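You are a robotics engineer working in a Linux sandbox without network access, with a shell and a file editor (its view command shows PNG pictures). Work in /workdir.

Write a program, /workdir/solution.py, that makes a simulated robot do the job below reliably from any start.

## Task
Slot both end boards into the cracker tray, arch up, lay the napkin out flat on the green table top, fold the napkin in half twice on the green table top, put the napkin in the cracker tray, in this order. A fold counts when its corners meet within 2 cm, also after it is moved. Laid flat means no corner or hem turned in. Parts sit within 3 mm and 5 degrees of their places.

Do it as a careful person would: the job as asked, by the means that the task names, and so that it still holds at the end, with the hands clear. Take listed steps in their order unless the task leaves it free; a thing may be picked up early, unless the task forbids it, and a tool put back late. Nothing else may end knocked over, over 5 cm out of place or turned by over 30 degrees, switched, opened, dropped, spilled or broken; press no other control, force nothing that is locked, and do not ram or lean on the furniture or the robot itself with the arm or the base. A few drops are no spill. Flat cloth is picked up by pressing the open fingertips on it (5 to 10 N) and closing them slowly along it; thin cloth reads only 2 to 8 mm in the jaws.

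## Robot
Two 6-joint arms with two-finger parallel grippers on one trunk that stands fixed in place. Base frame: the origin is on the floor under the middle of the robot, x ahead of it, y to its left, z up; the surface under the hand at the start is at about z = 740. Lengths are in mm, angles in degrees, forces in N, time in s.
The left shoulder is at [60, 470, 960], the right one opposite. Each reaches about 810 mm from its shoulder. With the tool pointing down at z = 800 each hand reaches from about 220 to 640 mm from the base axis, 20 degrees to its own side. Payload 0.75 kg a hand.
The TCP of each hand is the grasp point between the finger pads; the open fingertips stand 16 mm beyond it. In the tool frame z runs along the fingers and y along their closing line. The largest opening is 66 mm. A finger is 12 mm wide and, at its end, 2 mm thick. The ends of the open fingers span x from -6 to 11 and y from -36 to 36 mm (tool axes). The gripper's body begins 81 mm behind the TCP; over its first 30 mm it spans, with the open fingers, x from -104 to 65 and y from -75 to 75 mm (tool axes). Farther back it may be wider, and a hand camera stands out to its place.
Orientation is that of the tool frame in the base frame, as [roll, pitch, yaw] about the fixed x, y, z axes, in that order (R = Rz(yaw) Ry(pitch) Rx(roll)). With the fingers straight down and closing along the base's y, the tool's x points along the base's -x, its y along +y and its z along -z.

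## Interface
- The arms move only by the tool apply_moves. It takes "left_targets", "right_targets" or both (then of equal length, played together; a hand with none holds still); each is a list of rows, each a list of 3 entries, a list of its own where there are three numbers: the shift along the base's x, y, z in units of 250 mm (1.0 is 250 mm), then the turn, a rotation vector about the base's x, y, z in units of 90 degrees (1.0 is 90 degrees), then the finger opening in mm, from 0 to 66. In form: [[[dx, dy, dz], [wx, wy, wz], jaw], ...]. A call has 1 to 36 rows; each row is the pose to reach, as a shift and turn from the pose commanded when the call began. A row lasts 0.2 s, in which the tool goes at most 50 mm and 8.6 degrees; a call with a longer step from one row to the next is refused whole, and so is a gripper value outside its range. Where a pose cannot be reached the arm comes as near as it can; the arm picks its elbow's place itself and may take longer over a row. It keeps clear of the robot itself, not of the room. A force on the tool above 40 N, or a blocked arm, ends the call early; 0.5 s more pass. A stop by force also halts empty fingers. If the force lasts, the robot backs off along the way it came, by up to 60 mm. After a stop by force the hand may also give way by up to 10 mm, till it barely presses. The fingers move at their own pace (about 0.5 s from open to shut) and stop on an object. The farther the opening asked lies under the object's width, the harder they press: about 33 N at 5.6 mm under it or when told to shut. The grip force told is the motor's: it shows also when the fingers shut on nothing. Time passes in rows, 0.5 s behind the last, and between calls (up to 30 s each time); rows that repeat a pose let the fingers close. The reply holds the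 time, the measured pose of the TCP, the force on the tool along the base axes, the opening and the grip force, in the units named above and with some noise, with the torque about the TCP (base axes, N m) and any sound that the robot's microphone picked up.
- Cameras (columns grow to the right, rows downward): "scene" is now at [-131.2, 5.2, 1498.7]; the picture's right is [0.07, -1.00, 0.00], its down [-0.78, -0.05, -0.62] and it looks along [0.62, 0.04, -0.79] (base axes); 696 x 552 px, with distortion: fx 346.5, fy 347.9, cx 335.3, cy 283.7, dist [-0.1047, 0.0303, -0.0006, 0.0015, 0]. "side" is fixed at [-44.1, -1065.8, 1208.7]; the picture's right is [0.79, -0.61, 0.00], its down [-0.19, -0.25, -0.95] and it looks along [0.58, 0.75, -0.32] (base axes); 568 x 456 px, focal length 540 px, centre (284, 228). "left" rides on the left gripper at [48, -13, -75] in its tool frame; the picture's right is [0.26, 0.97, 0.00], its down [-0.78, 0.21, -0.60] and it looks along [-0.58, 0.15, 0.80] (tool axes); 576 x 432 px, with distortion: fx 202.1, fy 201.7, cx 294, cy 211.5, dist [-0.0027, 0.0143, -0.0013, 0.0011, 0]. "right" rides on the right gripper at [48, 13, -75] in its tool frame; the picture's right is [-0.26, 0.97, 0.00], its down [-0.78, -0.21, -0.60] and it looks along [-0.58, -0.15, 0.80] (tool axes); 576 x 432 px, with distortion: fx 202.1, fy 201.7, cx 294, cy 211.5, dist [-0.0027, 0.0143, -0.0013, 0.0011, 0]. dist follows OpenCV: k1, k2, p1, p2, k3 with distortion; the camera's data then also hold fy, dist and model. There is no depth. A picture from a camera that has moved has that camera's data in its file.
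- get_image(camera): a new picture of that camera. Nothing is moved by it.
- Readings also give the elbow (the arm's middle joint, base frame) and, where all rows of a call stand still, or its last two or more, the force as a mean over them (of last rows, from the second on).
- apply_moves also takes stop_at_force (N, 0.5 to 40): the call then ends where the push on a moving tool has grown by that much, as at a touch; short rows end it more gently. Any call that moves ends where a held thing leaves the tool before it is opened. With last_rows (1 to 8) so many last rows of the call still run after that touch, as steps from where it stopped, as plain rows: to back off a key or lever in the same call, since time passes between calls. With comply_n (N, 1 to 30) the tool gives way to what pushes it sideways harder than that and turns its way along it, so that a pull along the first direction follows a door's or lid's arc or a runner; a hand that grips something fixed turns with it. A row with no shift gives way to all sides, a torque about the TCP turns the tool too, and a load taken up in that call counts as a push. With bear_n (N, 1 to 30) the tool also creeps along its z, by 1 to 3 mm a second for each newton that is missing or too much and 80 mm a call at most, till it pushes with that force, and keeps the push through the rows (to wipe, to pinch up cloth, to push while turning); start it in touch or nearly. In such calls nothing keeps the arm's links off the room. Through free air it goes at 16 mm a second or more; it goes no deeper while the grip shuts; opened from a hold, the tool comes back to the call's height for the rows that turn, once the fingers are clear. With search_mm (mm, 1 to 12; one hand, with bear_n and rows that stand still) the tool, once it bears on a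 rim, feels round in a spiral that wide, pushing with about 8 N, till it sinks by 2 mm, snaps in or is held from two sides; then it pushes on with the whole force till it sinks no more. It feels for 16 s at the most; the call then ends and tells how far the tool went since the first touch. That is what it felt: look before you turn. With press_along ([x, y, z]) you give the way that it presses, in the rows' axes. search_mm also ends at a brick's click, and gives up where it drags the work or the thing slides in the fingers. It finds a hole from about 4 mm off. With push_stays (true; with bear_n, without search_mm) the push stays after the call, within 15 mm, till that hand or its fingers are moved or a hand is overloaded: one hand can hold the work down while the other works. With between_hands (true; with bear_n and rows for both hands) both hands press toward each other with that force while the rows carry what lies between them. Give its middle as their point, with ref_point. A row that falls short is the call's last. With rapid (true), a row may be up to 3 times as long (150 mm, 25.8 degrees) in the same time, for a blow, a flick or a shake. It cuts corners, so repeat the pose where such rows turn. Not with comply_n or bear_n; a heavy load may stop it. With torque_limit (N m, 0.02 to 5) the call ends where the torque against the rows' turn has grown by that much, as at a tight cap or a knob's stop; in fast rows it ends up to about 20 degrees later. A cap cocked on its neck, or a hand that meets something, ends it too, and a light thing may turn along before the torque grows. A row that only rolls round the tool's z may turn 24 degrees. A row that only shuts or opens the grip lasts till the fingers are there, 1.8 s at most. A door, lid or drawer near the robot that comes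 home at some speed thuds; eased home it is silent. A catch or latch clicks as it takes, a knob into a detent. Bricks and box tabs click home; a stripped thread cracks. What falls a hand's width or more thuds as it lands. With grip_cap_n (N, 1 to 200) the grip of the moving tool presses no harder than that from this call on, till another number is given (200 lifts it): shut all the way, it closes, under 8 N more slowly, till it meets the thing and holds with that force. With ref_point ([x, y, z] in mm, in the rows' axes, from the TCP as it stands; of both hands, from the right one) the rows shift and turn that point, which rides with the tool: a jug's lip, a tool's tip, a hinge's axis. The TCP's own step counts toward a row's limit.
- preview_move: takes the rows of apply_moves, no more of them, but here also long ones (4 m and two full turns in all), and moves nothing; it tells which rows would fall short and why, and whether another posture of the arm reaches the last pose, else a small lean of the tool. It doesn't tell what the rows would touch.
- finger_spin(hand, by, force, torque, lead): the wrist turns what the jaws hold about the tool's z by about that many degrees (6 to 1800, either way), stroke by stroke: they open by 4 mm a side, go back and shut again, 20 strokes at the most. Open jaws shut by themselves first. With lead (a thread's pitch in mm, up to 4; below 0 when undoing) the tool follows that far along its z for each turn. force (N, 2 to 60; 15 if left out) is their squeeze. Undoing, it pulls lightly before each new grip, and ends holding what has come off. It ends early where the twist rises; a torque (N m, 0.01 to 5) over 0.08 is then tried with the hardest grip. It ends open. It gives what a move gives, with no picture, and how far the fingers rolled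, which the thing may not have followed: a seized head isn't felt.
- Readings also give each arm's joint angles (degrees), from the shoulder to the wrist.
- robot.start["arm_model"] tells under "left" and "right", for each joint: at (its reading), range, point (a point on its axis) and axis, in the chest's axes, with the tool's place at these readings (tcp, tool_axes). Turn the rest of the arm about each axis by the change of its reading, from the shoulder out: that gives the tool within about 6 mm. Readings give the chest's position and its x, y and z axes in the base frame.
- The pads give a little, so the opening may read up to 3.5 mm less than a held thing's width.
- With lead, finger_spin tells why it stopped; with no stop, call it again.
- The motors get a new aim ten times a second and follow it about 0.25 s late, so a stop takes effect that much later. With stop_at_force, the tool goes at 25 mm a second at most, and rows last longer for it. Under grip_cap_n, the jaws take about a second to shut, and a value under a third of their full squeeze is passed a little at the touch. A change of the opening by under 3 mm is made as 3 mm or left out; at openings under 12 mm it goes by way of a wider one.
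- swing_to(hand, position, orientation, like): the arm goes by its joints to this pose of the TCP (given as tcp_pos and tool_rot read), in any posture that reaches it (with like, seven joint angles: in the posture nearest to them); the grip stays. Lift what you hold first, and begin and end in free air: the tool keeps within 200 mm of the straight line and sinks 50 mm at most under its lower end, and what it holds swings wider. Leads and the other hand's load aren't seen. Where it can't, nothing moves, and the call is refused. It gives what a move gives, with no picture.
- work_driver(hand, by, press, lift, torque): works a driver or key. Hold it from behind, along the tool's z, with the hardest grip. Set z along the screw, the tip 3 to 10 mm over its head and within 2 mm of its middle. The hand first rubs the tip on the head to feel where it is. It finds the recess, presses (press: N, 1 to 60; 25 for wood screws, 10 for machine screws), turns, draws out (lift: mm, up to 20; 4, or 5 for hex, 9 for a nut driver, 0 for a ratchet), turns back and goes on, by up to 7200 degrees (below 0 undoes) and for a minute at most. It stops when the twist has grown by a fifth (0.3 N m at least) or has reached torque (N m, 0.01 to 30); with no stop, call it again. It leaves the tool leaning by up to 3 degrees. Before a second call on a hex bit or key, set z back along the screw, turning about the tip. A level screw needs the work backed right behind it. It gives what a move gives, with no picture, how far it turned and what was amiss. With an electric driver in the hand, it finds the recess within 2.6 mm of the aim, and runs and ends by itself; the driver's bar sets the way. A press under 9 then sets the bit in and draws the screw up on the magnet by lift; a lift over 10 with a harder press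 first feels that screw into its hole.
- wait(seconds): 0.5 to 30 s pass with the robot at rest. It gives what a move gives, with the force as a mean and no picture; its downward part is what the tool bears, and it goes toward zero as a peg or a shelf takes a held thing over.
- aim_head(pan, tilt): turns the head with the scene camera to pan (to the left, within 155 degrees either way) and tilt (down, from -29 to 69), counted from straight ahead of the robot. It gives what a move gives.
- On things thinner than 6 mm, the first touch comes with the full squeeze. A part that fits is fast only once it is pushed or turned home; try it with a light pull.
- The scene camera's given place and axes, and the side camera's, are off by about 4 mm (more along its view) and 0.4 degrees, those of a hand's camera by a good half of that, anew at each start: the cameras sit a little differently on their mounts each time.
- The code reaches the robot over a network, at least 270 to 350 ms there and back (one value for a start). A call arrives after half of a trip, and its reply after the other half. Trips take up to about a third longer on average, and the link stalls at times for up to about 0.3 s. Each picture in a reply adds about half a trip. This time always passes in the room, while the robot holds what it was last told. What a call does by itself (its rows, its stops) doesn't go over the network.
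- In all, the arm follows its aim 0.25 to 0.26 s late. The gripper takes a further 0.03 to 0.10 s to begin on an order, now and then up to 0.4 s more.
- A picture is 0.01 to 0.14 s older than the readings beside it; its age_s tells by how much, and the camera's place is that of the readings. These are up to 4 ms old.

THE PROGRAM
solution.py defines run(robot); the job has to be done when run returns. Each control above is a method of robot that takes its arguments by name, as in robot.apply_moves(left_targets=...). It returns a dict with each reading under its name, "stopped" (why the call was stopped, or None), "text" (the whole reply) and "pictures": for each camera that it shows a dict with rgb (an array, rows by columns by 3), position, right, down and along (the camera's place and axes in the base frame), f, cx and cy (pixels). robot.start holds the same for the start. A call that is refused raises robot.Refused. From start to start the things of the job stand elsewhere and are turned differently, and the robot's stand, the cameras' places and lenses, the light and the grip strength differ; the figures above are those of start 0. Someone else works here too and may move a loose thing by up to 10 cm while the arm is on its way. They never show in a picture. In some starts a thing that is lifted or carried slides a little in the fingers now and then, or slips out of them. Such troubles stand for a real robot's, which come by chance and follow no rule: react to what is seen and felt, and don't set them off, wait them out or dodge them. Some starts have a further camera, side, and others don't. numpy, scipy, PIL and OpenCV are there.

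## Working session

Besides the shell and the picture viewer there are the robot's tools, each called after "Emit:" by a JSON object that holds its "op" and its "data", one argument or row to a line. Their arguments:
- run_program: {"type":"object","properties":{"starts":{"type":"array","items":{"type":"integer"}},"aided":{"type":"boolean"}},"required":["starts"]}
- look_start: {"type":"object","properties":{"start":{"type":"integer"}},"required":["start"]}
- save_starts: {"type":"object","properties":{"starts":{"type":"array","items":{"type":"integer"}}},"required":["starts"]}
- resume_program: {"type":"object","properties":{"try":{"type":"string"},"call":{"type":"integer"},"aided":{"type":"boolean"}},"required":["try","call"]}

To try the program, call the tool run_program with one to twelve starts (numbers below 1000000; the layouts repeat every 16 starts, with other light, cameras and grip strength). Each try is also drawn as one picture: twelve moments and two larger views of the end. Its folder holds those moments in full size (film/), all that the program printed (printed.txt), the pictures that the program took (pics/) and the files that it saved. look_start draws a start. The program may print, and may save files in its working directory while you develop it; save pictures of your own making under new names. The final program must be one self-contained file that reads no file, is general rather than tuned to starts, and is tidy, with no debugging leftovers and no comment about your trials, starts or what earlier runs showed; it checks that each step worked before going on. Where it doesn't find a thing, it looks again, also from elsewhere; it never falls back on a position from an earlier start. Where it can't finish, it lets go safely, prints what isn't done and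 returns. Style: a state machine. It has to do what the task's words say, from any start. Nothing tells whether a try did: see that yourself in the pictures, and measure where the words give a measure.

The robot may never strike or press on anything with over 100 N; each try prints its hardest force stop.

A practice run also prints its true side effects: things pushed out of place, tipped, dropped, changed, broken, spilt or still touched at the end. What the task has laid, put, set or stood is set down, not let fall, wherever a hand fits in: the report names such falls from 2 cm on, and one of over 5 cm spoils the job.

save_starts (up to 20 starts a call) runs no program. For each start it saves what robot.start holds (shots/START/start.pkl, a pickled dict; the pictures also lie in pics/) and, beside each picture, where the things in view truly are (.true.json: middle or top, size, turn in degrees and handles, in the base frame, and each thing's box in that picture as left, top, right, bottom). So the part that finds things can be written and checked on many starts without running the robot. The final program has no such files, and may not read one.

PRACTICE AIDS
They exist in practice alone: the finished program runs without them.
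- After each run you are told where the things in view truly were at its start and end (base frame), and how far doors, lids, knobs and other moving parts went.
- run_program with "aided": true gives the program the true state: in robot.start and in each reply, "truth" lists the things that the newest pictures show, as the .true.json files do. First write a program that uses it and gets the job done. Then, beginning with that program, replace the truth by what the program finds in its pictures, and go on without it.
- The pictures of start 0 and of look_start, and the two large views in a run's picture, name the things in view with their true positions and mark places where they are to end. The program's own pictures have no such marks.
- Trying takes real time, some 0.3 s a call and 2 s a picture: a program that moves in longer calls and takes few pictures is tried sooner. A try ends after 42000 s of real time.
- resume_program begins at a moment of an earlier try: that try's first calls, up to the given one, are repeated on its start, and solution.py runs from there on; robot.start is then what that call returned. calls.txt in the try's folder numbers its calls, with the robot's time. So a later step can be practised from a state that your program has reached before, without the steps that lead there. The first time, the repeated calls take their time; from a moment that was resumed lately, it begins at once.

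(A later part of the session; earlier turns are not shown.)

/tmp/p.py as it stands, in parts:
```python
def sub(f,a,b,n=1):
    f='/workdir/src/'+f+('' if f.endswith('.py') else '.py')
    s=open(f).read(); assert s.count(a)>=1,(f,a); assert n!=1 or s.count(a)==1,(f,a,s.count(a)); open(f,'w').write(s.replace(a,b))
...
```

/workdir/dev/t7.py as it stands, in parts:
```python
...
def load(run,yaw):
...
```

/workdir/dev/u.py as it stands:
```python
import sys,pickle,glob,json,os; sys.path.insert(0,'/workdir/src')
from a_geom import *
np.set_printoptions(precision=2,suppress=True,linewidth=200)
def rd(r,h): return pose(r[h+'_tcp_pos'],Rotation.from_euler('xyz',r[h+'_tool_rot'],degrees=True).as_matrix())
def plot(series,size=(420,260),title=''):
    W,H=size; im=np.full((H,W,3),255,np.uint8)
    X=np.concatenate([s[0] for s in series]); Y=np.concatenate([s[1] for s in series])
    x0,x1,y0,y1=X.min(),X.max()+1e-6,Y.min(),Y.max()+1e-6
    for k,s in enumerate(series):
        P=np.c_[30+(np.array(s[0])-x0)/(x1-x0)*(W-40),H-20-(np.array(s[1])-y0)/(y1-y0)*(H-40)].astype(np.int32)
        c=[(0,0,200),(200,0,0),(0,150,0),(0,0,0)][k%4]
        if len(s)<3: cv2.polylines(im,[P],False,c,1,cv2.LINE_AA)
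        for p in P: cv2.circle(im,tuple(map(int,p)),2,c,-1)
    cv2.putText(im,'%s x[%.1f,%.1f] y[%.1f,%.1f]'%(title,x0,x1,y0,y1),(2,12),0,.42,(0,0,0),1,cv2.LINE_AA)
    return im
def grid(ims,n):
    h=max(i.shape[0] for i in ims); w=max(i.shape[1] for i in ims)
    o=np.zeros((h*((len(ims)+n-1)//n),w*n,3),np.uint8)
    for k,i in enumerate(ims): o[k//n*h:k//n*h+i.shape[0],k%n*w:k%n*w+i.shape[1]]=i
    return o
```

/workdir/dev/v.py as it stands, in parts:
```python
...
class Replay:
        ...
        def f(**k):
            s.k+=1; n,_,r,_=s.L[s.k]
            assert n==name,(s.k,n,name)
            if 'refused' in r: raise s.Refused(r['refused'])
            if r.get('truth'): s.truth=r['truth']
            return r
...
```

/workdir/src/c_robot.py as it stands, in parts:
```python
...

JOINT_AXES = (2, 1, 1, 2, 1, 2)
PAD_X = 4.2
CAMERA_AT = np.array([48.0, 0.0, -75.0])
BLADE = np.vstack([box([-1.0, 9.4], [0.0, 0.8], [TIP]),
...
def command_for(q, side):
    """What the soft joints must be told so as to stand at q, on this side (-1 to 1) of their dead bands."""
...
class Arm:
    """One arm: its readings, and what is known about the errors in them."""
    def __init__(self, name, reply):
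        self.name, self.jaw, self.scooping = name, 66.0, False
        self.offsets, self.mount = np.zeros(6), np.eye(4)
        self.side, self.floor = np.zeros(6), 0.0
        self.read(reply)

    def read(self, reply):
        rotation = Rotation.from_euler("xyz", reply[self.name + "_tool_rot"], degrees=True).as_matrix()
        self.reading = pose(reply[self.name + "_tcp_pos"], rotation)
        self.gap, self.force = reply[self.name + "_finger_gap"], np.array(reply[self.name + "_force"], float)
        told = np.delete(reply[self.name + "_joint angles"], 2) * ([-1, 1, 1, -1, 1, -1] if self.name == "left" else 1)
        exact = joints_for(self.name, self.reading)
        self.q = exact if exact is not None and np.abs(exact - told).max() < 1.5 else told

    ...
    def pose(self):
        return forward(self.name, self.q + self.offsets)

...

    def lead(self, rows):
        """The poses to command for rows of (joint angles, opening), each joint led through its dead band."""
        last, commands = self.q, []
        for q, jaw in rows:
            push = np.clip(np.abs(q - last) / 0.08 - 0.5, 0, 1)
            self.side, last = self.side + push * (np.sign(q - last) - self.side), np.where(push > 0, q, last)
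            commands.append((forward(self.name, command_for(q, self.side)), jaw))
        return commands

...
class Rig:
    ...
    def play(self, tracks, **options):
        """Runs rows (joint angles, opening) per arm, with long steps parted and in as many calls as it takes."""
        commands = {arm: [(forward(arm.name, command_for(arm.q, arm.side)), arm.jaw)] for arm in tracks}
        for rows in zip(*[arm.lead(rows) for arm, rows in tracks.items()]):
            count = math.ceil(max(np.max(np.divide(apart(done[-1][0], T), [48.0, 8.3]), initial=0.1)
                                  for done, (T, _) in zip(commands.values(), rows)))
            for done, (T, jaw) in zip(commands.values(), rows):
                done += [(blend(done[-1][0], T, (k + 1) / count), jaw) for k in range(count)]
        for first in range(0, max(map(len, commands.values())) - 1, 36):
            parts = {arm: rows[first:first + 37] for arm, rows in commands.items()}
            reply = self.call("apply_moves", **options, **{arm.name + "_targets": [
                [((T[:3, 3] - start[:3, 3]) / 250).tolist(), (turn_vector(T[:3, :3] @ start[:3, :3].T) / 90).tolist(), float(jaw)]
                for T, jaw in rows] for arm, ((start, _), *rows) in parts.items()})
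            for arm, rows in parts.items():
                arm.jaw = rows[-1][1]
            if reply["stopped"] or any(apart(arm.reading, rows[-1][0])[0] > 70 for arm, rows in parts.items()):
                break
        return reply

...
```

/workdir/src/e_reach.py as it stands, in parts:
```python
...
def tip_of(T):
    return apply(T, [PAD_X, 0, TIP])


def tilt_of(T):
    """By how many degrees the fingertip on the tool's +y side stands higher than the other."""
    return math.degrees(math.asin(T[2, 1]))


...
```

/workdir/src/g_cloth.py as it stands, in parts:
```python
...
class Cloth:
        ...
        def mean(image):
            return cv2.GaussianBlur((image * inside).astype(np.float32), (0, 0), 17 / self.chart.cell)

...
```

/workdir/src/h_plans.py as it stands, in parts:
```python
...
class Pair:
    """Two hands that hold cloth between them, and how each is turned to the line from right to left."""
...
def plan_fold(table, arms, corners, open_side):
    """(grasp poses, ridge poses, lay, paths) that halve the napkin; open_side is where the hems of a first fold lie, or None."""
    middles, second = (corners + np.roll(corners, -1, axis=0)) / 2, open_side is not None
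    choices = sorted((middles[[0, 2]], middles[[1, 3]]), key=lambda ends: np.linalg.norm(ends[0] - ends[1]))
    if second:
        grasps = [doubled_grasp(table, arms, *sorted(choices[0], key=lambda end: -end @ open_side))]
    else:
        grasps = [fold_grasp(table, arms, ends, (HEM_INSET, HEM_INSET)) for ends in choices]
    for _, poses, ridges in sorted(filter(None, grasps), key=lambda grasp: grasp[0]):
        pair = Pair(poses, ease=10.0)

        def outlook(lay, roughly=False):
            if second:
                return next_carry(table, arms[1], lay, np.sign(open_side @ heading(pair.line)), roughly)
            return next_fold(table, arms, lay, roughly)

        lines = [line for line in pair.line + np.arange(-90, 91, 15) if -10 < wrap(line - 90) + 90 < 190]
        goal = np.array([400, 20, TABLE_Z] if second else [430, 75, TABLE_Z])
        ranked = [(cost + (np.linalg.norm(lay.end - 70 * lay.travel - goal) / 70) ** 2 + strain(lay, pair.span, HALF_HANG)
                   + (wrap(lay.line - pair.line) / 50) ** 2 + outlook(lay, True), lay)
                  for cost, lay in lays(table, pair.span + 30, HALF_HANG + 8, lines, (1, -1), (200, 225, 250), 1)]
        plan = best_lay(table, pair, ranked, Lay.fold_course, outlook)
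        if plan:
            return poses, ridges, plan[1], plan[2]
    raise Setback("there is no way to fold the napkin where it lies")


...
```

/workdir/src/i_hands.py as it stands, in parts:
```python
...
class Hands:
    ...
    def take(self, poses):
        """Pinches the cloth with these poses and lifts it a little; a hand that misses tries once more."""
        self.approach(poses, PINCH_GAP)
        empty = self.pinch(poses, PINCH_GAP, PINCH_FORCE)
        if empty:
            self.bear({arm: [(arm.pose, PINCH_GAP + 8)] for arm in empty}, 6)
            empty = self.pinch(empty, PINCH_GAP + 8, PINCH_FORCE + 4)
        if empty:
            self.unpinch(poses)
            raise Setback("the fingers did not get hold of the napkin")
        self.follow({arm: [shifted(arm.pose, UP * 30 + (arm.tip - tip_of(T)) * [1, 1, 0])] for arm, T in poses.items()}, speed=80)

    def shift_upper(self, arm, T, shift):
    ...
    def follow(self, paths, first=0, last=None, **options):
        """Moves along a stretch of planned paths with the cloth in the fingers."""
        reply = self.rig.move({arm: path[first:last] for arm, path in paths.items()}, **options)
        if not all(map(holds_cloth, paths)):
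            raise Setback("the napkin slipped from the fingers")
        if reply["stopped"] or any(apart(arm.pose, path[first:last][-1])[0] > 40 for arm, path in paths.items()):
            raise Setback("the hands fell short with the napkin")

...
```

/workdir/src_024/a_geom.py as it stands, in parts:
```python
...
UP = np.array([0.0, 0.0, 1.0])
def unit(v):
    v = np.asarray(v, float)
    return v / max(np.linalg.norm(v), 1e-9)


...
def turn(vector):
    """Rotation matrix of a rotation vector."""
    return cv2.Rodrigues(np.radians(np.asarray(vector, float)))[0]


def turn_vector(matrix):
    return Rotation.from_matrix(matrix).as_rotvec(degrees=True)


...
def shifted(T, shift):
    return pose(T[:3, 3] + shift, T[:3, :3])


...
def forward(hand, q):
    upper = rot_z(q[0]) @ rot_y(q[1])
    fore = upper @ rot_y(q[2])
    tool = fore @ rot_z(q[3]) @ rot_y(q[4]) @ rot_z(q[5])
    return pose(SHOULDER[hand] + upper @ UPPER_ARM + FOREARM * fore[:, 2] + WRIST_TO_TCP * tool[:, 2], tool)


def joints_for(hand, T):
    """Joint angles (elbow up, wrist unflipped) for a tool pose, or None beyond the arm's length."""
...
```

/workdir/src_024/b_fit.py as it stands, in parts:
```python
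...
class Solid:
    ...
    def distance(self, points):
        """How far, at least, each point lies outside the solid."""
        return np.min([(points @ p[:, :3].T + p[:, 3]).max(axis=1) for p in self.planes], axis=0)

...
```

View /workdir/v/a.png

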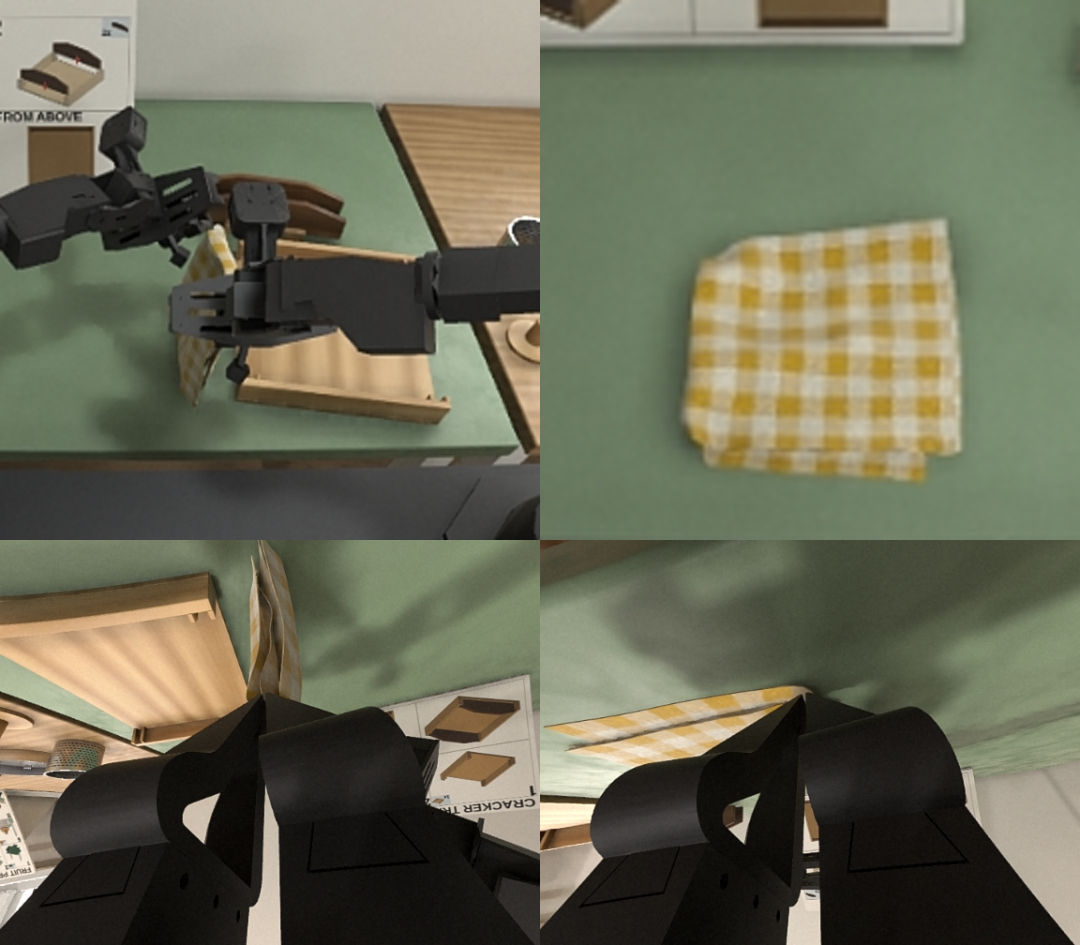

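```bash
cd /workdir/dev
cat > t41.py <<'E'
from v import *
for d in sorted(glob.glob('/workdir/runs/0[234][0-9]_start*')):
    n=int(os.path.basename(d)[:3])
    if n<26 or not os.path.exists(d+'/log.pkl'): continue
    L=pickle.load(open(d+'/log.pkl','rb')); sts=sorted(glob.glob(d+'/state_*.pkl'))
    D=pickle.load(open(sts[-1] if sts else '/workdir/runs/026_start0/state_75.pkl','rb'))
    prev=None
    for k,(nm,a,r,_) in enumerate(L):
        t=[t for t in r.get('truth') or [] if t['name']=='napkin']
        if not t or 'left_tcp_pos' not in r: continue
        C=np.array(t[0]['own_corners'],float)
        if prev and 'bear_n' in a:
            C0,r0=prev; dd=np.sort(spatial.distance.pdist(C0))
            if dd[1]<30 and dd[2]>250:
                pairs=[(0,1),(3,2)] if math.dist(C0[0],C0[1])>200 else [(0,3),(1,2)]
                pairs.sort(key=lambda p:-C0[list(p),2].sum())
                for h in('left','right'):
                    if h+'_targets' in a and r0[h+'_finger_gap']-r[h+'_finger_gap']>9:
                        A=Arm(h,r); A.offsets=D['arms'][h][0]; B=Arm(h,r0); B.offsets=A.offsets
                        p=pairs[0]; u=unit(C0[p[1]]-C0[p[0]]); ins=abs(np.cross(u,B.tip-C0[p[0]])[2])
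                        if ins>70: continue
                        con=[math.dist(C0[i][:2],C0[j][:2])-math.dist(C[i][:2],C[j][:2]) for i,j in pairs]
                        print(os.path.basename(d),k,h[0],'F',a['bear_n'],'Fz %d'%A.force[2],'gap %d->%d'%(r0[h+'_finger_gap'],r[h+'_finger_gap']),'jaws',[int(x[2]) for x in a[h+'_targets']][2:],'lean %d tilt %.1f'%(math.degrees(math.acos(-A.pose[2,2])),tilt_of(A.pose)),'inset %d along %.2f'%(ins,abs(A.pose[:3,1]@u)),'T %d B %d'%tuple(con),'off',(C0[pairs[0][0]]-C0[pairs[1][0]])[:2].round(),(C0[pairs[0][1]]-C0[pairs[1][1]])[:2].round())
        prev=C,r
E
python3 t41.py
```

```text
026_start0 80 l F 12.0 Fz 12 gap 45->1 jaws [46, 0] lean 11 tilt -0.3 inset 1 along 1.00 T 42 B 13 off [ 6. -2.] [ 2. -2.]
026_start11 119 l F 12.0 Fz 13 gap 46->1 jaws [46, 0] lean 6 tilt -0.0 inset 6 along 1.00 T 40 B 17 off [7. 2.] [ 1. -3.]
026_start13 142 l F 12.0 Fz 12 gap 46->2 jaws [46, 0] lean 5 tilt -0.6 inset 11 along 1.00 T 42 B 26 off [2. 3.] [-2.  0.]
026_start2 181 l F 12.0 Fz 12 gap 46->2 jaws [46, 0] lean 6 tilt -0.8 inset 3 along 1.00 T 36 B 19 off [ 0. -6.] [ 21. -14.]
026_start3 124 l F 12.0 Fz 13 gap 46->2 jaws [46, 0] lean 0 tilt -0.3 inset 4 along 1.00 T 56 B 18 off [ 9. -7.] [ -4. -13.]
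026_start4 82 l F 12.0 Fz 12 gap 46->2 jaws [46, 0] lean 1 tilt -0.6 inset 5 along 1.00 T 40 B 19 off [ 7. -7.] [-3. -3.]
026_start5 104 l F 12.0 Fz 12 gap 46->8 jaws [46, 0] lean 11 tilt -0.4 inset 3 along 1.00 T 38 B 31 off [ 6. -4.] [5. 4.]
026_start8 148 l F 12.0 Fz 12 gap 46->1 jaws [46, 0] lean 11 tilt -0.8 inset 4 along 1.00 T 39 B 7 off [2. 5.] [5. 3.]
027_start0 6 l F 12 Fz 13 gap 65->3 jaws [66, 0] lean 11 tilt -0.6 inset 12 along 1.00 T 81 B 48 off [ 6. -2.] [ 2. -2.]
027_start0 15 l F 4 Fz 6 gap 65->7 jaws [66, 0] lean 15 tilt -0.3 inset 14 along 1.00 T 56 B 61 off [ 15. -11.] [ 7. -3.]
028_start0 6 l F 25 Fz 26 gap 65->3 jaws [66, 0] lean 12 tilt -2.4 inset 11 along 1.00 T 82 B 48 off [ 7. -2.] [ 2. -1.]
028_start0 16 l F 7 Fz 9 gap 65->3 jaws [66, 61, 56, 51, 47, 42, 37, 33, 28, 23, 18, 14, 9, 4, 0] lean 20 tilt 0.3 inset 18 along 1.00 T 56 B 39 off [17. -9.] [17. 19.]
029_start0 6 l F 4 Fz 5 gap 65->11 jaws [66, 0] lean 10 tilt -0.2 inset 1 along 1.00 T 50 B 42 off [ 6. -2.] [ 2. -2.]
030_start0 6 l F 4 Fz 5 gap 65->11 jaws [66, 61, 56, 51, 47, 42, 37, 33, 28, 23, 18, 14, 9, 4, 0] lean 10 tilt -0.6 inset 1 along 1.00 T 49 B 43 off [ 7. -2.] [ 2. -2.]
031_start0 6 l F 12 Fz 13 gap 65->6 jaws [66, 61, 56, 51, 47, 42, 37, 33, 28, 23, 18, 14, 9, 4, 0] lean 11 tilt -0.8 inset 0 along 1.00 T 68 B 42 off [ 7. -2.] [ 2. -2.]
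032_start0 7 l F 4 Fz 4 gap 65->37 jaws [66, 40] lean 10 tilt -0.0 inset 11 along 1.00 T 29 B 28 off [ 6. -2.] [ 2. -1.]
032_start0 9 l F 4 Fz 5 gap 37->18 jaws [] lean 10 tilt 0.1 inset 24 along 1.00 T 26 B 21 off [ 7. -3.] [ 2. -2.]
032_start0 11 l F 4 Fz 6 gap 18->3 jaws [] lean 10 tilt -0.0 inset 30 along 1.00 T 8 B 0 off [ 8. -7.] [ 2. -1.]
033_start0 6 l F 4 Fz 5 gap 65->21 jaws [66, 22] lean 10 tilt 0.0 inset 1 along 1.00 T 48 B 38 off [ 6. -1.] [ 2. -2.]
033_start0 7 l F 4 Fz 6 gap 21->10 jaws [] lean 10 tilt -0.1 inset 6 along 1.00 T 7 B 0 off [ 6. -7.] [-1.  1.]
034_start0 6 l F 4 Fz 6 gap 65->20 jaws [66, 22] lean 10 tilt -0.2 inset 1 along 1.00 T 43 B 41 off [ 6. -2.] [ 2. -2.]
035_start0 11 l F 5 Fz 7 gap 29->2 jaws [] lean 38 tilt -38.8 inset 31 along 0.76 T 4 B 16 off [7. 3.] [ 2. -1.]
036_start0 7 l F 5 Fz 10 gap 46->9 jaws [] lean 3 tilt -3.9 inset 39 along 1.00 T 32 B 20 off [ 6. -2.] [ 2. -2.]
037_start0 6 l F 8 Fz 3 gap 41->1 jaws [42, 42, 0, 0] lean 3 tilt -3.3 inset 4 along 0.02 T 20 B 9 off [ 7. -2.] [ 2. -2.]
038_start0 7 l F 8 Fz 3 gap 33->1 jaws [34, 34, 0, 0] lean 7 tilt -3.2 inset 2 along 0.03 T 25 B 2 off [ 7. -2.] [ 2. -2.]
039_start0 6 l F 4 Fz 7 gap 65->22 jaws [66, 24] lean 11 tilt -2.1 inset 0 along 1.00 T 34 B 31 off [ 6. -2.] [ 2. -2.]
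039_start0 7 l F 4 Fz 3 gap 22->11 jaws [] lean 11 tilt -2.0 inset 0 along 0.99 T 11 B 10 off [ 6. -3.] [1. 0.]
040_start0 18 r F 4 Fz 6 gap 65->27 jaws [66, 28] lean 15 tilt -0.0 inset 21 along 1.00 T 55 B 15 off [-2.  2.] [-2.  1.]
041_start0 6 r F 12.0 Fz 14 gap 46->7 jaws [46, 0] lean 16 tilt 0.7 inset 21 along 1.00 T 46 B 42 off [-2.  2.] [-1.  2.]
041_start0 18 r F 12.0 Fz 1 gap 46->1 jaws [46, 0] lean 25 tilt 0.0 inset 17 along 1.00 T 2 B 6 off [0. 1.] [-1.  5.]
```

```bash
cd /workdir/dev; cat > t42.py <<'E'
from v import *
# miss of the first plain move after a bear call, against the joint torques that the force reading implies
def jac(h,q):
    T=forward(h,q); Jv=[];Jw=[]
    for i in range(6):
        d=np.zeros(6); d[i]=1e-3; T2=forward(h,q+d); Jv.append((T2[:3,3]-T[:3,3])/np.radians(1e-3)/1000); Jw.append(turn_vector(T2[:3,:3]@T[:3,:3].T)/1e-3)
    return np.array(Jv),np.array(Jw)
X=[];Y=[];Z=[]
for d in sorted(glob.glob('/workdir/runs/02[456]_start*')+glob.glob('/workdir/runs/0[34]*')):
    if not os.path.exists(d+'/log.pkl'): continue
    L=[e for e in pickle.load(open(d+'/log.pkl','rb')) if 'left_tcp_pos' in e[2]]
    for (n0,a0,r0,_),(n1,a1,r1,_) in zip(L,L[1:]):
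        if 'bear_n' not in a0 or 'bear_n' in a1 or n1!='apply_moves' or r1['stopped'] or r0['stopped']: continue
        for h in('left','right'):
            if h+'_targets' in a0 and h+'_targets' in a1:
                A,B=Arm(h,r0),Arm(h,r1); dd,w,_=a1[h+'_targets'][-1]
                if B.reading[2,3]-A.reading[2,3]<8: continue
                side=np.clip((B.q-A.q)/.5,-1,1)
                C1=forward(h,command_for(B.q,side)); C0=pose(C1[:3,3]-np.array(dd)*250,turn(np.array(w)*90).T@C1[:3,:3]); c=joints_for(h,C0)
                if c is None: continue
                Jv,Jw=jac(h,A.q); tau=Jv@A.force+Jw@np.array(r0[h+'_ft_torque'])
                X.append(tau); Y.append(c-command_for(A.q,np.zeros(6))); Z.append((h,A.q,C0,A.force,a0['bear_n']))
X=np.array(X);Y=np.array(Y); print(len(X)); np.set_printoptions(precision=2,suppress=True,linewidth=200)
K=[]
for i in range(6):
    p=np.polyfit(X[:,i],Y[:,i],1); K.append(p); print(i,p,'sd',Y[:,i].std().round(2),'res',(Y[:,i]-np.polyval(p,X[:,i])).std().round(2),'tau sd',X[:,i].std().round(2))
K=np.array(K)
for nm,f in(('none',lambda x:0*x),('fit',lambda x:K[:,0]*x+K[:,1]),('slope3',lambda x:K[:,0]*x*[1,1,1,0,0,0]),('slope6',lambda x:K[:,0]*x)):
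    E=np.array([tip_of(forward(h,command_for(q,np.zeros(6))+f(x)))-tip_of(C0) for x,(h,q,C0,F,b) in zip(X,Z)]); E[:,1]*=[1 if z[0]=='right' else -1 for z in Z]
    print(nm,E.mean(0),E.std(0))
E
python3 t42.py
```

```text
601
0 [-0.79 -0.01] sd 0.7 res 0.32 tau sd 0.79
1 [-0.22  0.27] sd 0.74 res 0.59 tau sd 2.05
2 [-0.25  0.22] sd 0.72 res 0.57 tau sd 1.73
3 [-0.62  0.01] sd 0.42 res 0.36 tau sd 0.34
4 [-0.16 -0.02] sd 0.47 res 0.44 tau sd 1.1
5 [-4.07  0.01] sd 0.53 res 0.47 tau sd 0.06
none [ 5.96  6.63 14.36] [5.49 5.14 8.3 ]
fit [ 0.16 -0.23  0.5 ] [3.15 3.16 5.51]
slope3 [1.77 1.43 4.1 ] [2.98 2.94 5.75]
slope6 [1.79 1.41 4.01] [3.14 3.08 5.81]
```

```bash
cd /workdir/dev; python3 - <<'E'
src=open('t42.py').read().replace("a0['bear_n']))","a0['bear_n'],int(a0[h+'_targets'][-1][2]),len(a0[h+'_targets']),len(a1[h+'_targets']),B.reading[2,3]-A.reading[2,3]))").split("X=np.array(X)")[0]
exec(src)
X=np.array(X);Y=np.array(Y); np.set_printoptions(precision=2,suppress=True,linewidth=200)
import collections
G=collections.defaultdict(list)
for x,y,z in zip(X,Y,Z): G[(z[4],z[5])].append((x,y,z))
for k,g in sorted(G.items()):
    if len(g)<5: continue
    E=np.array([tip_of(forward(z[0],command_for(z[1],np.zeros(6))))-tip_of(z[2]) for x,y,z in g]); E[:,1]*=[1 if z[0]=='right' else -1 for x,y,z in g]
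    print(k,len(g),'Fz %.1f'%np.mean([z[3][2] for x,y,z in g]),E.mean(0),E.std(0),'rise %.0f'%np.mean([z[8] for x,y,z in g]))
    x=np.array([a[0] for a in g]); y=np.array([a[1] for a in g])
    print('     tau',x.mean(0),'dq',y.mean(0),'ratio',y.mean(0)/x.mean(0))
E
```

```text
(4, 12) 118 Fz 4.5 [ 3.08  5.34 10.25] [4.24 7.05 5.6 ] rise 64
     tau [ 0.12 -1.8  -0.33  0.06  0.44  0.03] dq [-0.15  0.87  0.19  0.04  0.16 -0.16] ratio [-1.21 -0.48 -0.56  0.65  0.38 -5.92]
(4, 36) 159 Fz 6.2 [ 8.12  5.67 10.5 ] [6.69 2.97 6.29] rise 61
     tau [-0.11 -3.12 -2.18 -0.02 -0.28 -0.01] dq [0.09 0.74 0.83 0.03 0.06 0.08] ratio [-0.76 -0.24 -0.38 -1.37 -0.21 -7.11]
(5, 46) 72 Fz 4.9 [ 2.11 12.62 11.34] [5.23 5.48 7.35] rise 58
     tau [-0.29 -3.41 -3.07 -0.11 -1.02 -0.  ] dq [0.32 0.56 1.08 0.1  0.2  0.09] ratio [ -1.12  -0.16  -0.35  -0.87  -0.2  -23.96]
(12.0, 0) 240 Fz 13.2 [ 7.13  6.23 19.87] [3.95 3.66 7.84] rise 19
     tau [ 0.04 -5.92 -1.92  0.03  0.71  0.  ] dq [-0.05  1.72  0.72 -0.06 -0.28 -0.01] ratio [ -1.3   -0.29  -0.38  -1.88  -0.4  -17.94]
```

```bash
cd /workdir; cp dev/p.py /tmp/p.py; cat /tmp/p.py; python3 - <<'E'
exec(open('/tmp/p.py').read())
sub('c_robot','''        self.side, self.floor = np.zeros(6), 0.0
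''','''        self.side, self.floor, self.bearing = np.zeros(6), 0.0, False
''')
sub('c_robot','''    def lead(self, rows):
''','''    def commanded(self):
        """The pose that the arm has been told, which lies inside the table while it bears on that."""
        if not self.bearing:
            return forward(self.name, command_for(self.q, self.side))
        levers = np.array([forward(self.name, self.q + step)[:3, 3] - self.reading[:3, 3] for step in np.eye(6)])
        return forward(self.name, command_for(self.q, 0.0) - JOINT_GIVE * (levers @ self.force))

    def lead(self, rows):
''')
sub('c_robot','''JOINT_AXES = (2, 1, 1, 2, 1, 2)
''','''JOINT_AXES = (2, 1, 1, 2, 1, 2)
JOINT_GIVE = np.array([0.046, 0.016, 0.021, 0.0, 0.0, 0.0])
''')
sub('c_robot','''        commands = {arm: [(forward(arm.name, command_for(arm.q, arm.side)), arm.jaw)] for arm in tracks}
''','''        bearing, commands = "bear_n" in options, {}
        for arm in tracks:
            arm.bearing &= not bearing
            commands[arm], arm.bearing = [(arm.commanded(), arm.jaw)], bearing
''')
sub('i_hands','''        self.follow({arm: [shifted(arm.pose, UP * 30 + (arm.tip - tip_of(T)) * [1, 1, 0])] for arm, T in poses.items()}, speed=80)
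''','''        self.follow({arm: [shifted(arm.pose, UP * 18)] for arm in poses}, speed=80)
''')
sub('h_plans','pair = Pair(poses, ease=10.0)','pair = Pair(poses, ease=0.0)')
E
grep -n "bearing" src/c_robot.py
```

```text
def sub(f,a,b,n=1):
    f='/workdir/src/'+f+('' if f.endswith('.py') else '.py')
    s=open(f).read(); assert s.count(a)>=1,(f,a); assert n!=1 or s.count(a)==1,(f,a,s.count(a)); open(f,'w').write(s.replace(a,b))
def between(f,a,b,new):
    f='/workdir/src/'+f+('' if f.endswith('.py') else '.py')
    s=open(f).read(); i=s.index(a); j=s.index(b,i) if b else len(s); open(f,'w').write(s[:i]+new+s[j:])
36:    """The tool with its x toward the bearing yaw and its fingers leaning toward another (or the same) bearing."""
66:        self.side, self.floor, self.bearing = np.zeros(6), 0.0, False
93:        if not self.bearing:
117:        axis = -heading(bearing(T[:3, 3] - SHOULDER[self.name]) + 90)
129:            inward, plain = heading(bearing(SHOULDER[self.name] - T[:3, 3])), a + part * (b - a)
183:        bearing, commands = "bear_n" in options, {}
185:            arm.bearing &= not bearing
186:            commands[arm], arm.bearing = [(arm.commanded(), arm.jaw)], bearing
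```

```bash
cd /workdir; python3 - <<'E'
exec(open('/tmp/p.py').read())
sub('c_robot','self.side, self.floor, self.bearing = np','self.side, self.floor, self.pressing = np')
sub('c_robot','if not self.bearing:','if not self.pressing:')
sub('c_robot','''        bearing, commands = "bear_n" in options, {}
        for arm in tracks:
            arm.bearing &= not bearing
            commands[arm], arm.bearing = [(arm.commanded(), arm.jaw)], bearing
''','''        pressing, commands = "bear_n" in options, {}
        for arm in tracks:
            arm.pressing &= not pressing
            commands[arm], arm.pressing = [(arm.commanded(), arm.jaw)], pressing
''')
E
cat src/f_boards.py
```

```text
# ---------------------------------------------------------------- the end boards

GRIP_Z, BOARD_JAW, SLOT_DEPTH, CARRY_LIFT = BOARD_HEIGHT - 13, 30.0, WALL_TOP - TRAY_FLOOR, 84.0
GRIPS = [(yaw, lean, along) for yaw in (0, 180) for lean in (30, 35, 20, 10, 0) for along in (0, -15, 15, -30, 30, -42, 42)]


def board_grip(yaw, lean, along):
    """The tool on a board's top edge, in the board's axes."""
    return tool_pose([along, 0, GRIP_Z], yaw, lean) @ pose([-PAD_X, 0, 0])


def keeps_clear(T, gap, bodies, margin=4.0):
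    points = apply(T, hand_points(gap))
    low = points[points[:, 2] < PLATFORM_TOP + 6]
    return not np.any(low[:, 0] < PLATFORM_X + 6) and all(body.clearance(points) > margin for body in bodies)


def ease(arm, T, heights):
    """A cost that grows toward the end of the arm's reach at a pose and these heights over it; inf beyond."""
    slack = min(arm.slack(shifted(T, UP * height)) for height in heights)
    return np.inf if slack < 2 else (max(9 - slack, 0) / 4) ** 2


def tipped_poses(arm, board, grip, height):
    """(cost, tool pose, degrees) for a grip on a board that is tipped toward the robot about this height."""
    pivot = pose(UP * height)
    for tipped in (0, 4, 8, 12, 18, 26):
        T = board @ pivot @ pose(rotation=rot_x(tipped)) @ inverse(pivot) @ grip
        cost = ease(arm, T, (0, 45)) + (tipped / 6) ** 2 + 8 * (tipped > 8)
        if cost < np.inf:
            yield cost, T, tipped
        if cost < 0.5:
            return


def ways_to_take(arm, board, others, grips=GRIPS):
    """(cost, tool pose, opening, grip) for a board in the rack."""
    found = []
    for yaw, lean, along in grips:
        grip = board_grip(yaw, lean, along)
        for cost, T, tipped in tipped_poses(arm, board, grip, 25):
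            if keeps_clear(T, BOARD_JAW, others):
                found.append((cost + ((lean - 30) / 25) ** 2 + (along / 40) ** 2, T, BOARD_JAW + 0.7 * tipped, grip))
    return sorted(found, key=lambda way: way[0])


def ways_to_seat(arm, start, grip, tray, side):
    """(cost, the board's pose in the tray's axes) for a board held with this grip, coming from the start pose."""
    found = []
    for half_turn in (0, 180):
        seat = slot_pose(side) @ pose(rotation=rot_z(half_turn))
        T = tray[0].frame.world @ seat @ grip
        cost = ease(arm, T, (0, CARRY_LIFT))
        if cost < np.inf and keeps_clear(T, BOARD_JAW, tray):
            roll = arm.joints(T)[5]
            found.append((cost + (max(abs(roll) - 110, 0) / 50) ** 2 + abs(roll - arm.joints(start)[5]) / 150, seat))
    return sorted(found, key=lambda way: way[0])


def plan_fetch(arm, rack, tray, side):
    """The best (tool pose, opening) that takes the rack's nearest board so that it can go into this slot."""
    plans = []
    for cost, T, jaw, grip in ways_to_take(arm, rack[1].frame.world, rack[2:] + tray)[:30]:
        plans += [(cost + way[0], T, jaw) for way in ways_to_seat(arm, T, grip, tray, side)[:1]]
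    if not plans:
        raise Setback("the board is out of reach")
    return min(plans, key=lambda plan: plan[0])[1:]


def plan_pull(arm, rack, grip, tray, table, before):
    """The least (move in its own axes, tool pose) that brings the rack within easy reach, after the moves before."""
    home, options = rack[0].frame.world, []
    outline = np.array([[x, y, 0] for x in np.linspace(-118, 118, 9) for y in (-40, 40)])
    walls = Body(Solid([box([-125, 125], [-128, 128], [-50, 50])]), tray[0].frame)
    margin = min(walls.clearance(apply(home, outline)) - 1, 10)
    tallest = max(table.at(table.height, apply(home, outline)).max(), TABLE_Z + LOW_THINGS)
    for shift, swing in itertools.product((0, 10, 20, 30, 38, 55, 75), (0, -7, 7, -14, 14, -21, 21)):
        move = pose([0, -shift, 0], rot_z(swing))
        T, (distance, angle) = home @ move, apart(before @ move, pose())
        held = min(tipped_poses(arm, T @ rack[1].frame.local, grip, 8), key=lambda way: way[0], default=None)
        if (held is None or walls.clearance(apply(T, outline)) < margin
                or table.at(table.height, apply(T, outline)).max() > tallest):
            continue
        cost = 0.5 * held[0] + 3 * (shift != 0 or swing != 0) + (distance / 25) ** 2 + (angle / 15) ** 2
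        cost += 30 * (distance > 42 or angle > 24)
        if len(rack) == 3:
            ways = ways_to_take(arm, T @ rack[2].frame.guess, tray, GRIPS[::3])
            cost += ways[0][0] if ways else 60
        options.append((cost, move, held[1]))
    return min(options, key=lambda option: option[0])[1:] if options else (pose(), None)


class Joiner:
    """Moves boards from the rack into the tray with one hand, watching with its camera and the scene camera."""

    def __init__(self, rig, arm):
        self.rig, self.arm = rig, arm
        self.drift, self.grip = np.eye(4), None

    def look(self):
        return [self.rig.look(self.arm, 1.5, 0.5), self.rig.look()]

    def measure(self, shots, bodies, others=()):
        """Fits bodies to the pictures and notes how far the hand truly is from its reading; returns the agreements."""
        scores = fit(shots, bodies, others, outline=(9, 5), edge=(3, 2, 1.5))
        self.drift = self.arm.pose @ inverse(shots[0].hand.world)
        return scores

    def go(self, path, **options):
        return self.rig.move({self.arm: [self.drift @ T for T in path]}, **options)

    def back_off(self):
        self.rig.grip([self.arm], BOARD_JAW)
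        self.rig.move({self.arm: self.arm.nearest(shifted(self.arm.pose, UP * 55))}, speed=110)
        self.grip = None

    def holds(self):
        return 5.0 < self.arm.gap < 13.0

    def take(self, rack, T, jaw, tray):
        """Shuts the fingers on the rack's nearest board; returns the rack's bodies as seen from close by."""
        rig, arm = self.rig, self.arm
        on_board = inverse(rack[1].frame.world) @ T
        rig.travel({arm: shifted(T, UP * 45)}, jaw=jaw, height=880)
        rack = rack_bodies(rack[0].frame.world, [np.sign(body.frame.guess[1, 3]) for body in rack[1:]])
        scores = self.measure(self.look(), rack, tray)
        if scores[:, 1].mean() < 0.45:
            raise Setback("the board is not where it was")
        T = rack[1].frame.world @ on_board
        if self.go([shifted(T, UP * 30), T], speed=70, hold=1)["stopped"]:
            self.back_off()
            raise Setback("the fingers met something on the way to the board")
        rig.settle({arm: self.drift @ T})
        rig.grip([arm], 0.0)
        if not self.holds():
            self.back_off()
            raise Setback("the fingers did not get hold of the board")
        seen = inverse(rack[1].frame.world) @ inverse(self.drift) @ arm.pose
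        yaw = 0 if seen[0, 0] > 0 else 180
        lean = math.degrees(math.atan2(seen[0, 2], -seen[2, 2])) * (1 if yaw == 0 else -1)
        self.grip = tool_pose(seen[:3, 3] * [1, 0, 1], yaw, lean)
        return rack

    def pull(self, T):
        """Slides the rack over the table by the board that is held in it."""
        self.go([shifted(inverse(self.drift) @ self.arm.pose, UP * 1.5), shifted(T, UP * 1.5)], speed=45, hold=1)

    def lift(self):
        arm, start = self.arm, self.arm.pose
        self.rig.move({arm: shifted(start, UP * 20)}, speed=50)
        self.rig.move({arm: [arm.nearest(shifted(start, UP * height)) for height in (45, CARRY_LIFT)]}, speed=120)
        if not self.holds():
            raise Setback("the board slipped from the fingers")

    def board_in_hand(self, shots, others):
        """The held board as the pictures show it: where it was gripped, or else where it has slid to."""
        best, at_pads = (0.0, None), pose(self.grip[:3, 3])
        for drop, tilt in itertools.product((0, 9, -9, 18), (0, 10, -10, 22, -22)):
            slid = inverse(self.grip) @ at_pads @ pose(-UP * drop, rot_y(tilt)) @ inverse(at_pads)
            board = Body(BOARD, Frame(slid, Play([5, 0.3, 4], [0.4, 3, 0.4]), Frame(self.arm.pose)))
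            _, score = best_fit(shots, [[board]], others, outline=(9, 5), edge=(3, 2), likeness=board_likeness)
            best = max(best, (score, board.frame.local), key=lambda found: found[0])
            if score > 0.6:
                break
        if best[0] < 0.3:
            raise Setback("the board is not to be seen in the fingers")
        return Body(BOARD, Frame(best[1], Play([4, 0.3, 4], [0.4, 3, 0.4]), shots[0].hand))

    def aim(self, tray, seated):
        """Measures the tray and the board in the hand anew; returns the tray's bodies."""
        shots, tray = self.look(), tray_bodies(tray[0].frame.world, seated)
        board = self.board_in_hand(shots, tray)
        scores = self.measure(shots, tray + [board])
        self.grip = inverse(board.frame.local)
        if scores[:, 0].max() < 0.5:
            raise Setback("the tray is not where it was")
        return tray

    def seat(self, tray, seat, seated):
        """Enters one end of the board, lays it against the wall, then levels the board and presses it down."""
        def at(height, along=0.0, tilt=0.0):
            return tray[0].frame.world @ seat @ pose([along * end, 0, height], rot_y(tilt * end)) @ self.grip

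        rig, arm, end = self.rig, self.arm, np.sign(self.grip[0, 0])
        self.drift = np.eye(4)
        rig.travel({arm: at(SLOT_DEPTH + 20)}, height=TABLE_Z + GRIP_Z + CARRY_LIFT)
        for _ in range(3):
            tray = self.aim(tray, seated)
            goal = self.drift @ at(SLOT_DEPTH + 20)
            if np.dot(apart(arm.pose, goal), [1.0, 2.0]) < 12:
                break
            if not keeps_clear(at(0), BOARD_JAW, tray):
                raise Setback("the board has turned too far in the fingers")
            rig.move({arm: goal}, speed=80)
        self.go([at(SLOT_DEPTH + 12, -2.5, 3.5)], speed=60, hold=1)
        rig.settle({arm: self.drift @ at(SLOT_DEPTH + 12, -2.5, 3.5)}, 1.2)
        way = [at(SLOT_DEPTH - 3, -2.5, 3.5), at(SLOT_DEPTH - 3, 1.8, 3.5), at(SLOT_DEPTH - 12, 1.5)]
        if not self.go(way, speed=22, hold=1, stop_at_force=22)["stopped"]:
            self.go([at(12, 1.5)], speed=25, stop_at_force=22)
            rig.play({arm: [(arm.q, 0.0)] * 6}, bear_n=9, press_along=DOWN)
        if self.holds() and (inverse(self.drift) @ arm.pose)[2, 3] < at(7)[2, 3]:
            tray = self.aim(tray, seated)
            off = inverse(at(0) @ inverse(self.grip)) @ inverse(self.drift) @ arm.pose @ inverse(self.grip)
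            if np.abs(apply(off, box([-BOARD_HALF, BOARD_HALF], [0], [0]))[:, 1:]).max() < 4:
                self.back_off()
                return tray
        rig.move({arm: arm.nearest(shifted(arm.pose, UP * 45))}, speed=70)
        raise Setback("the board did not go into its slot")
```

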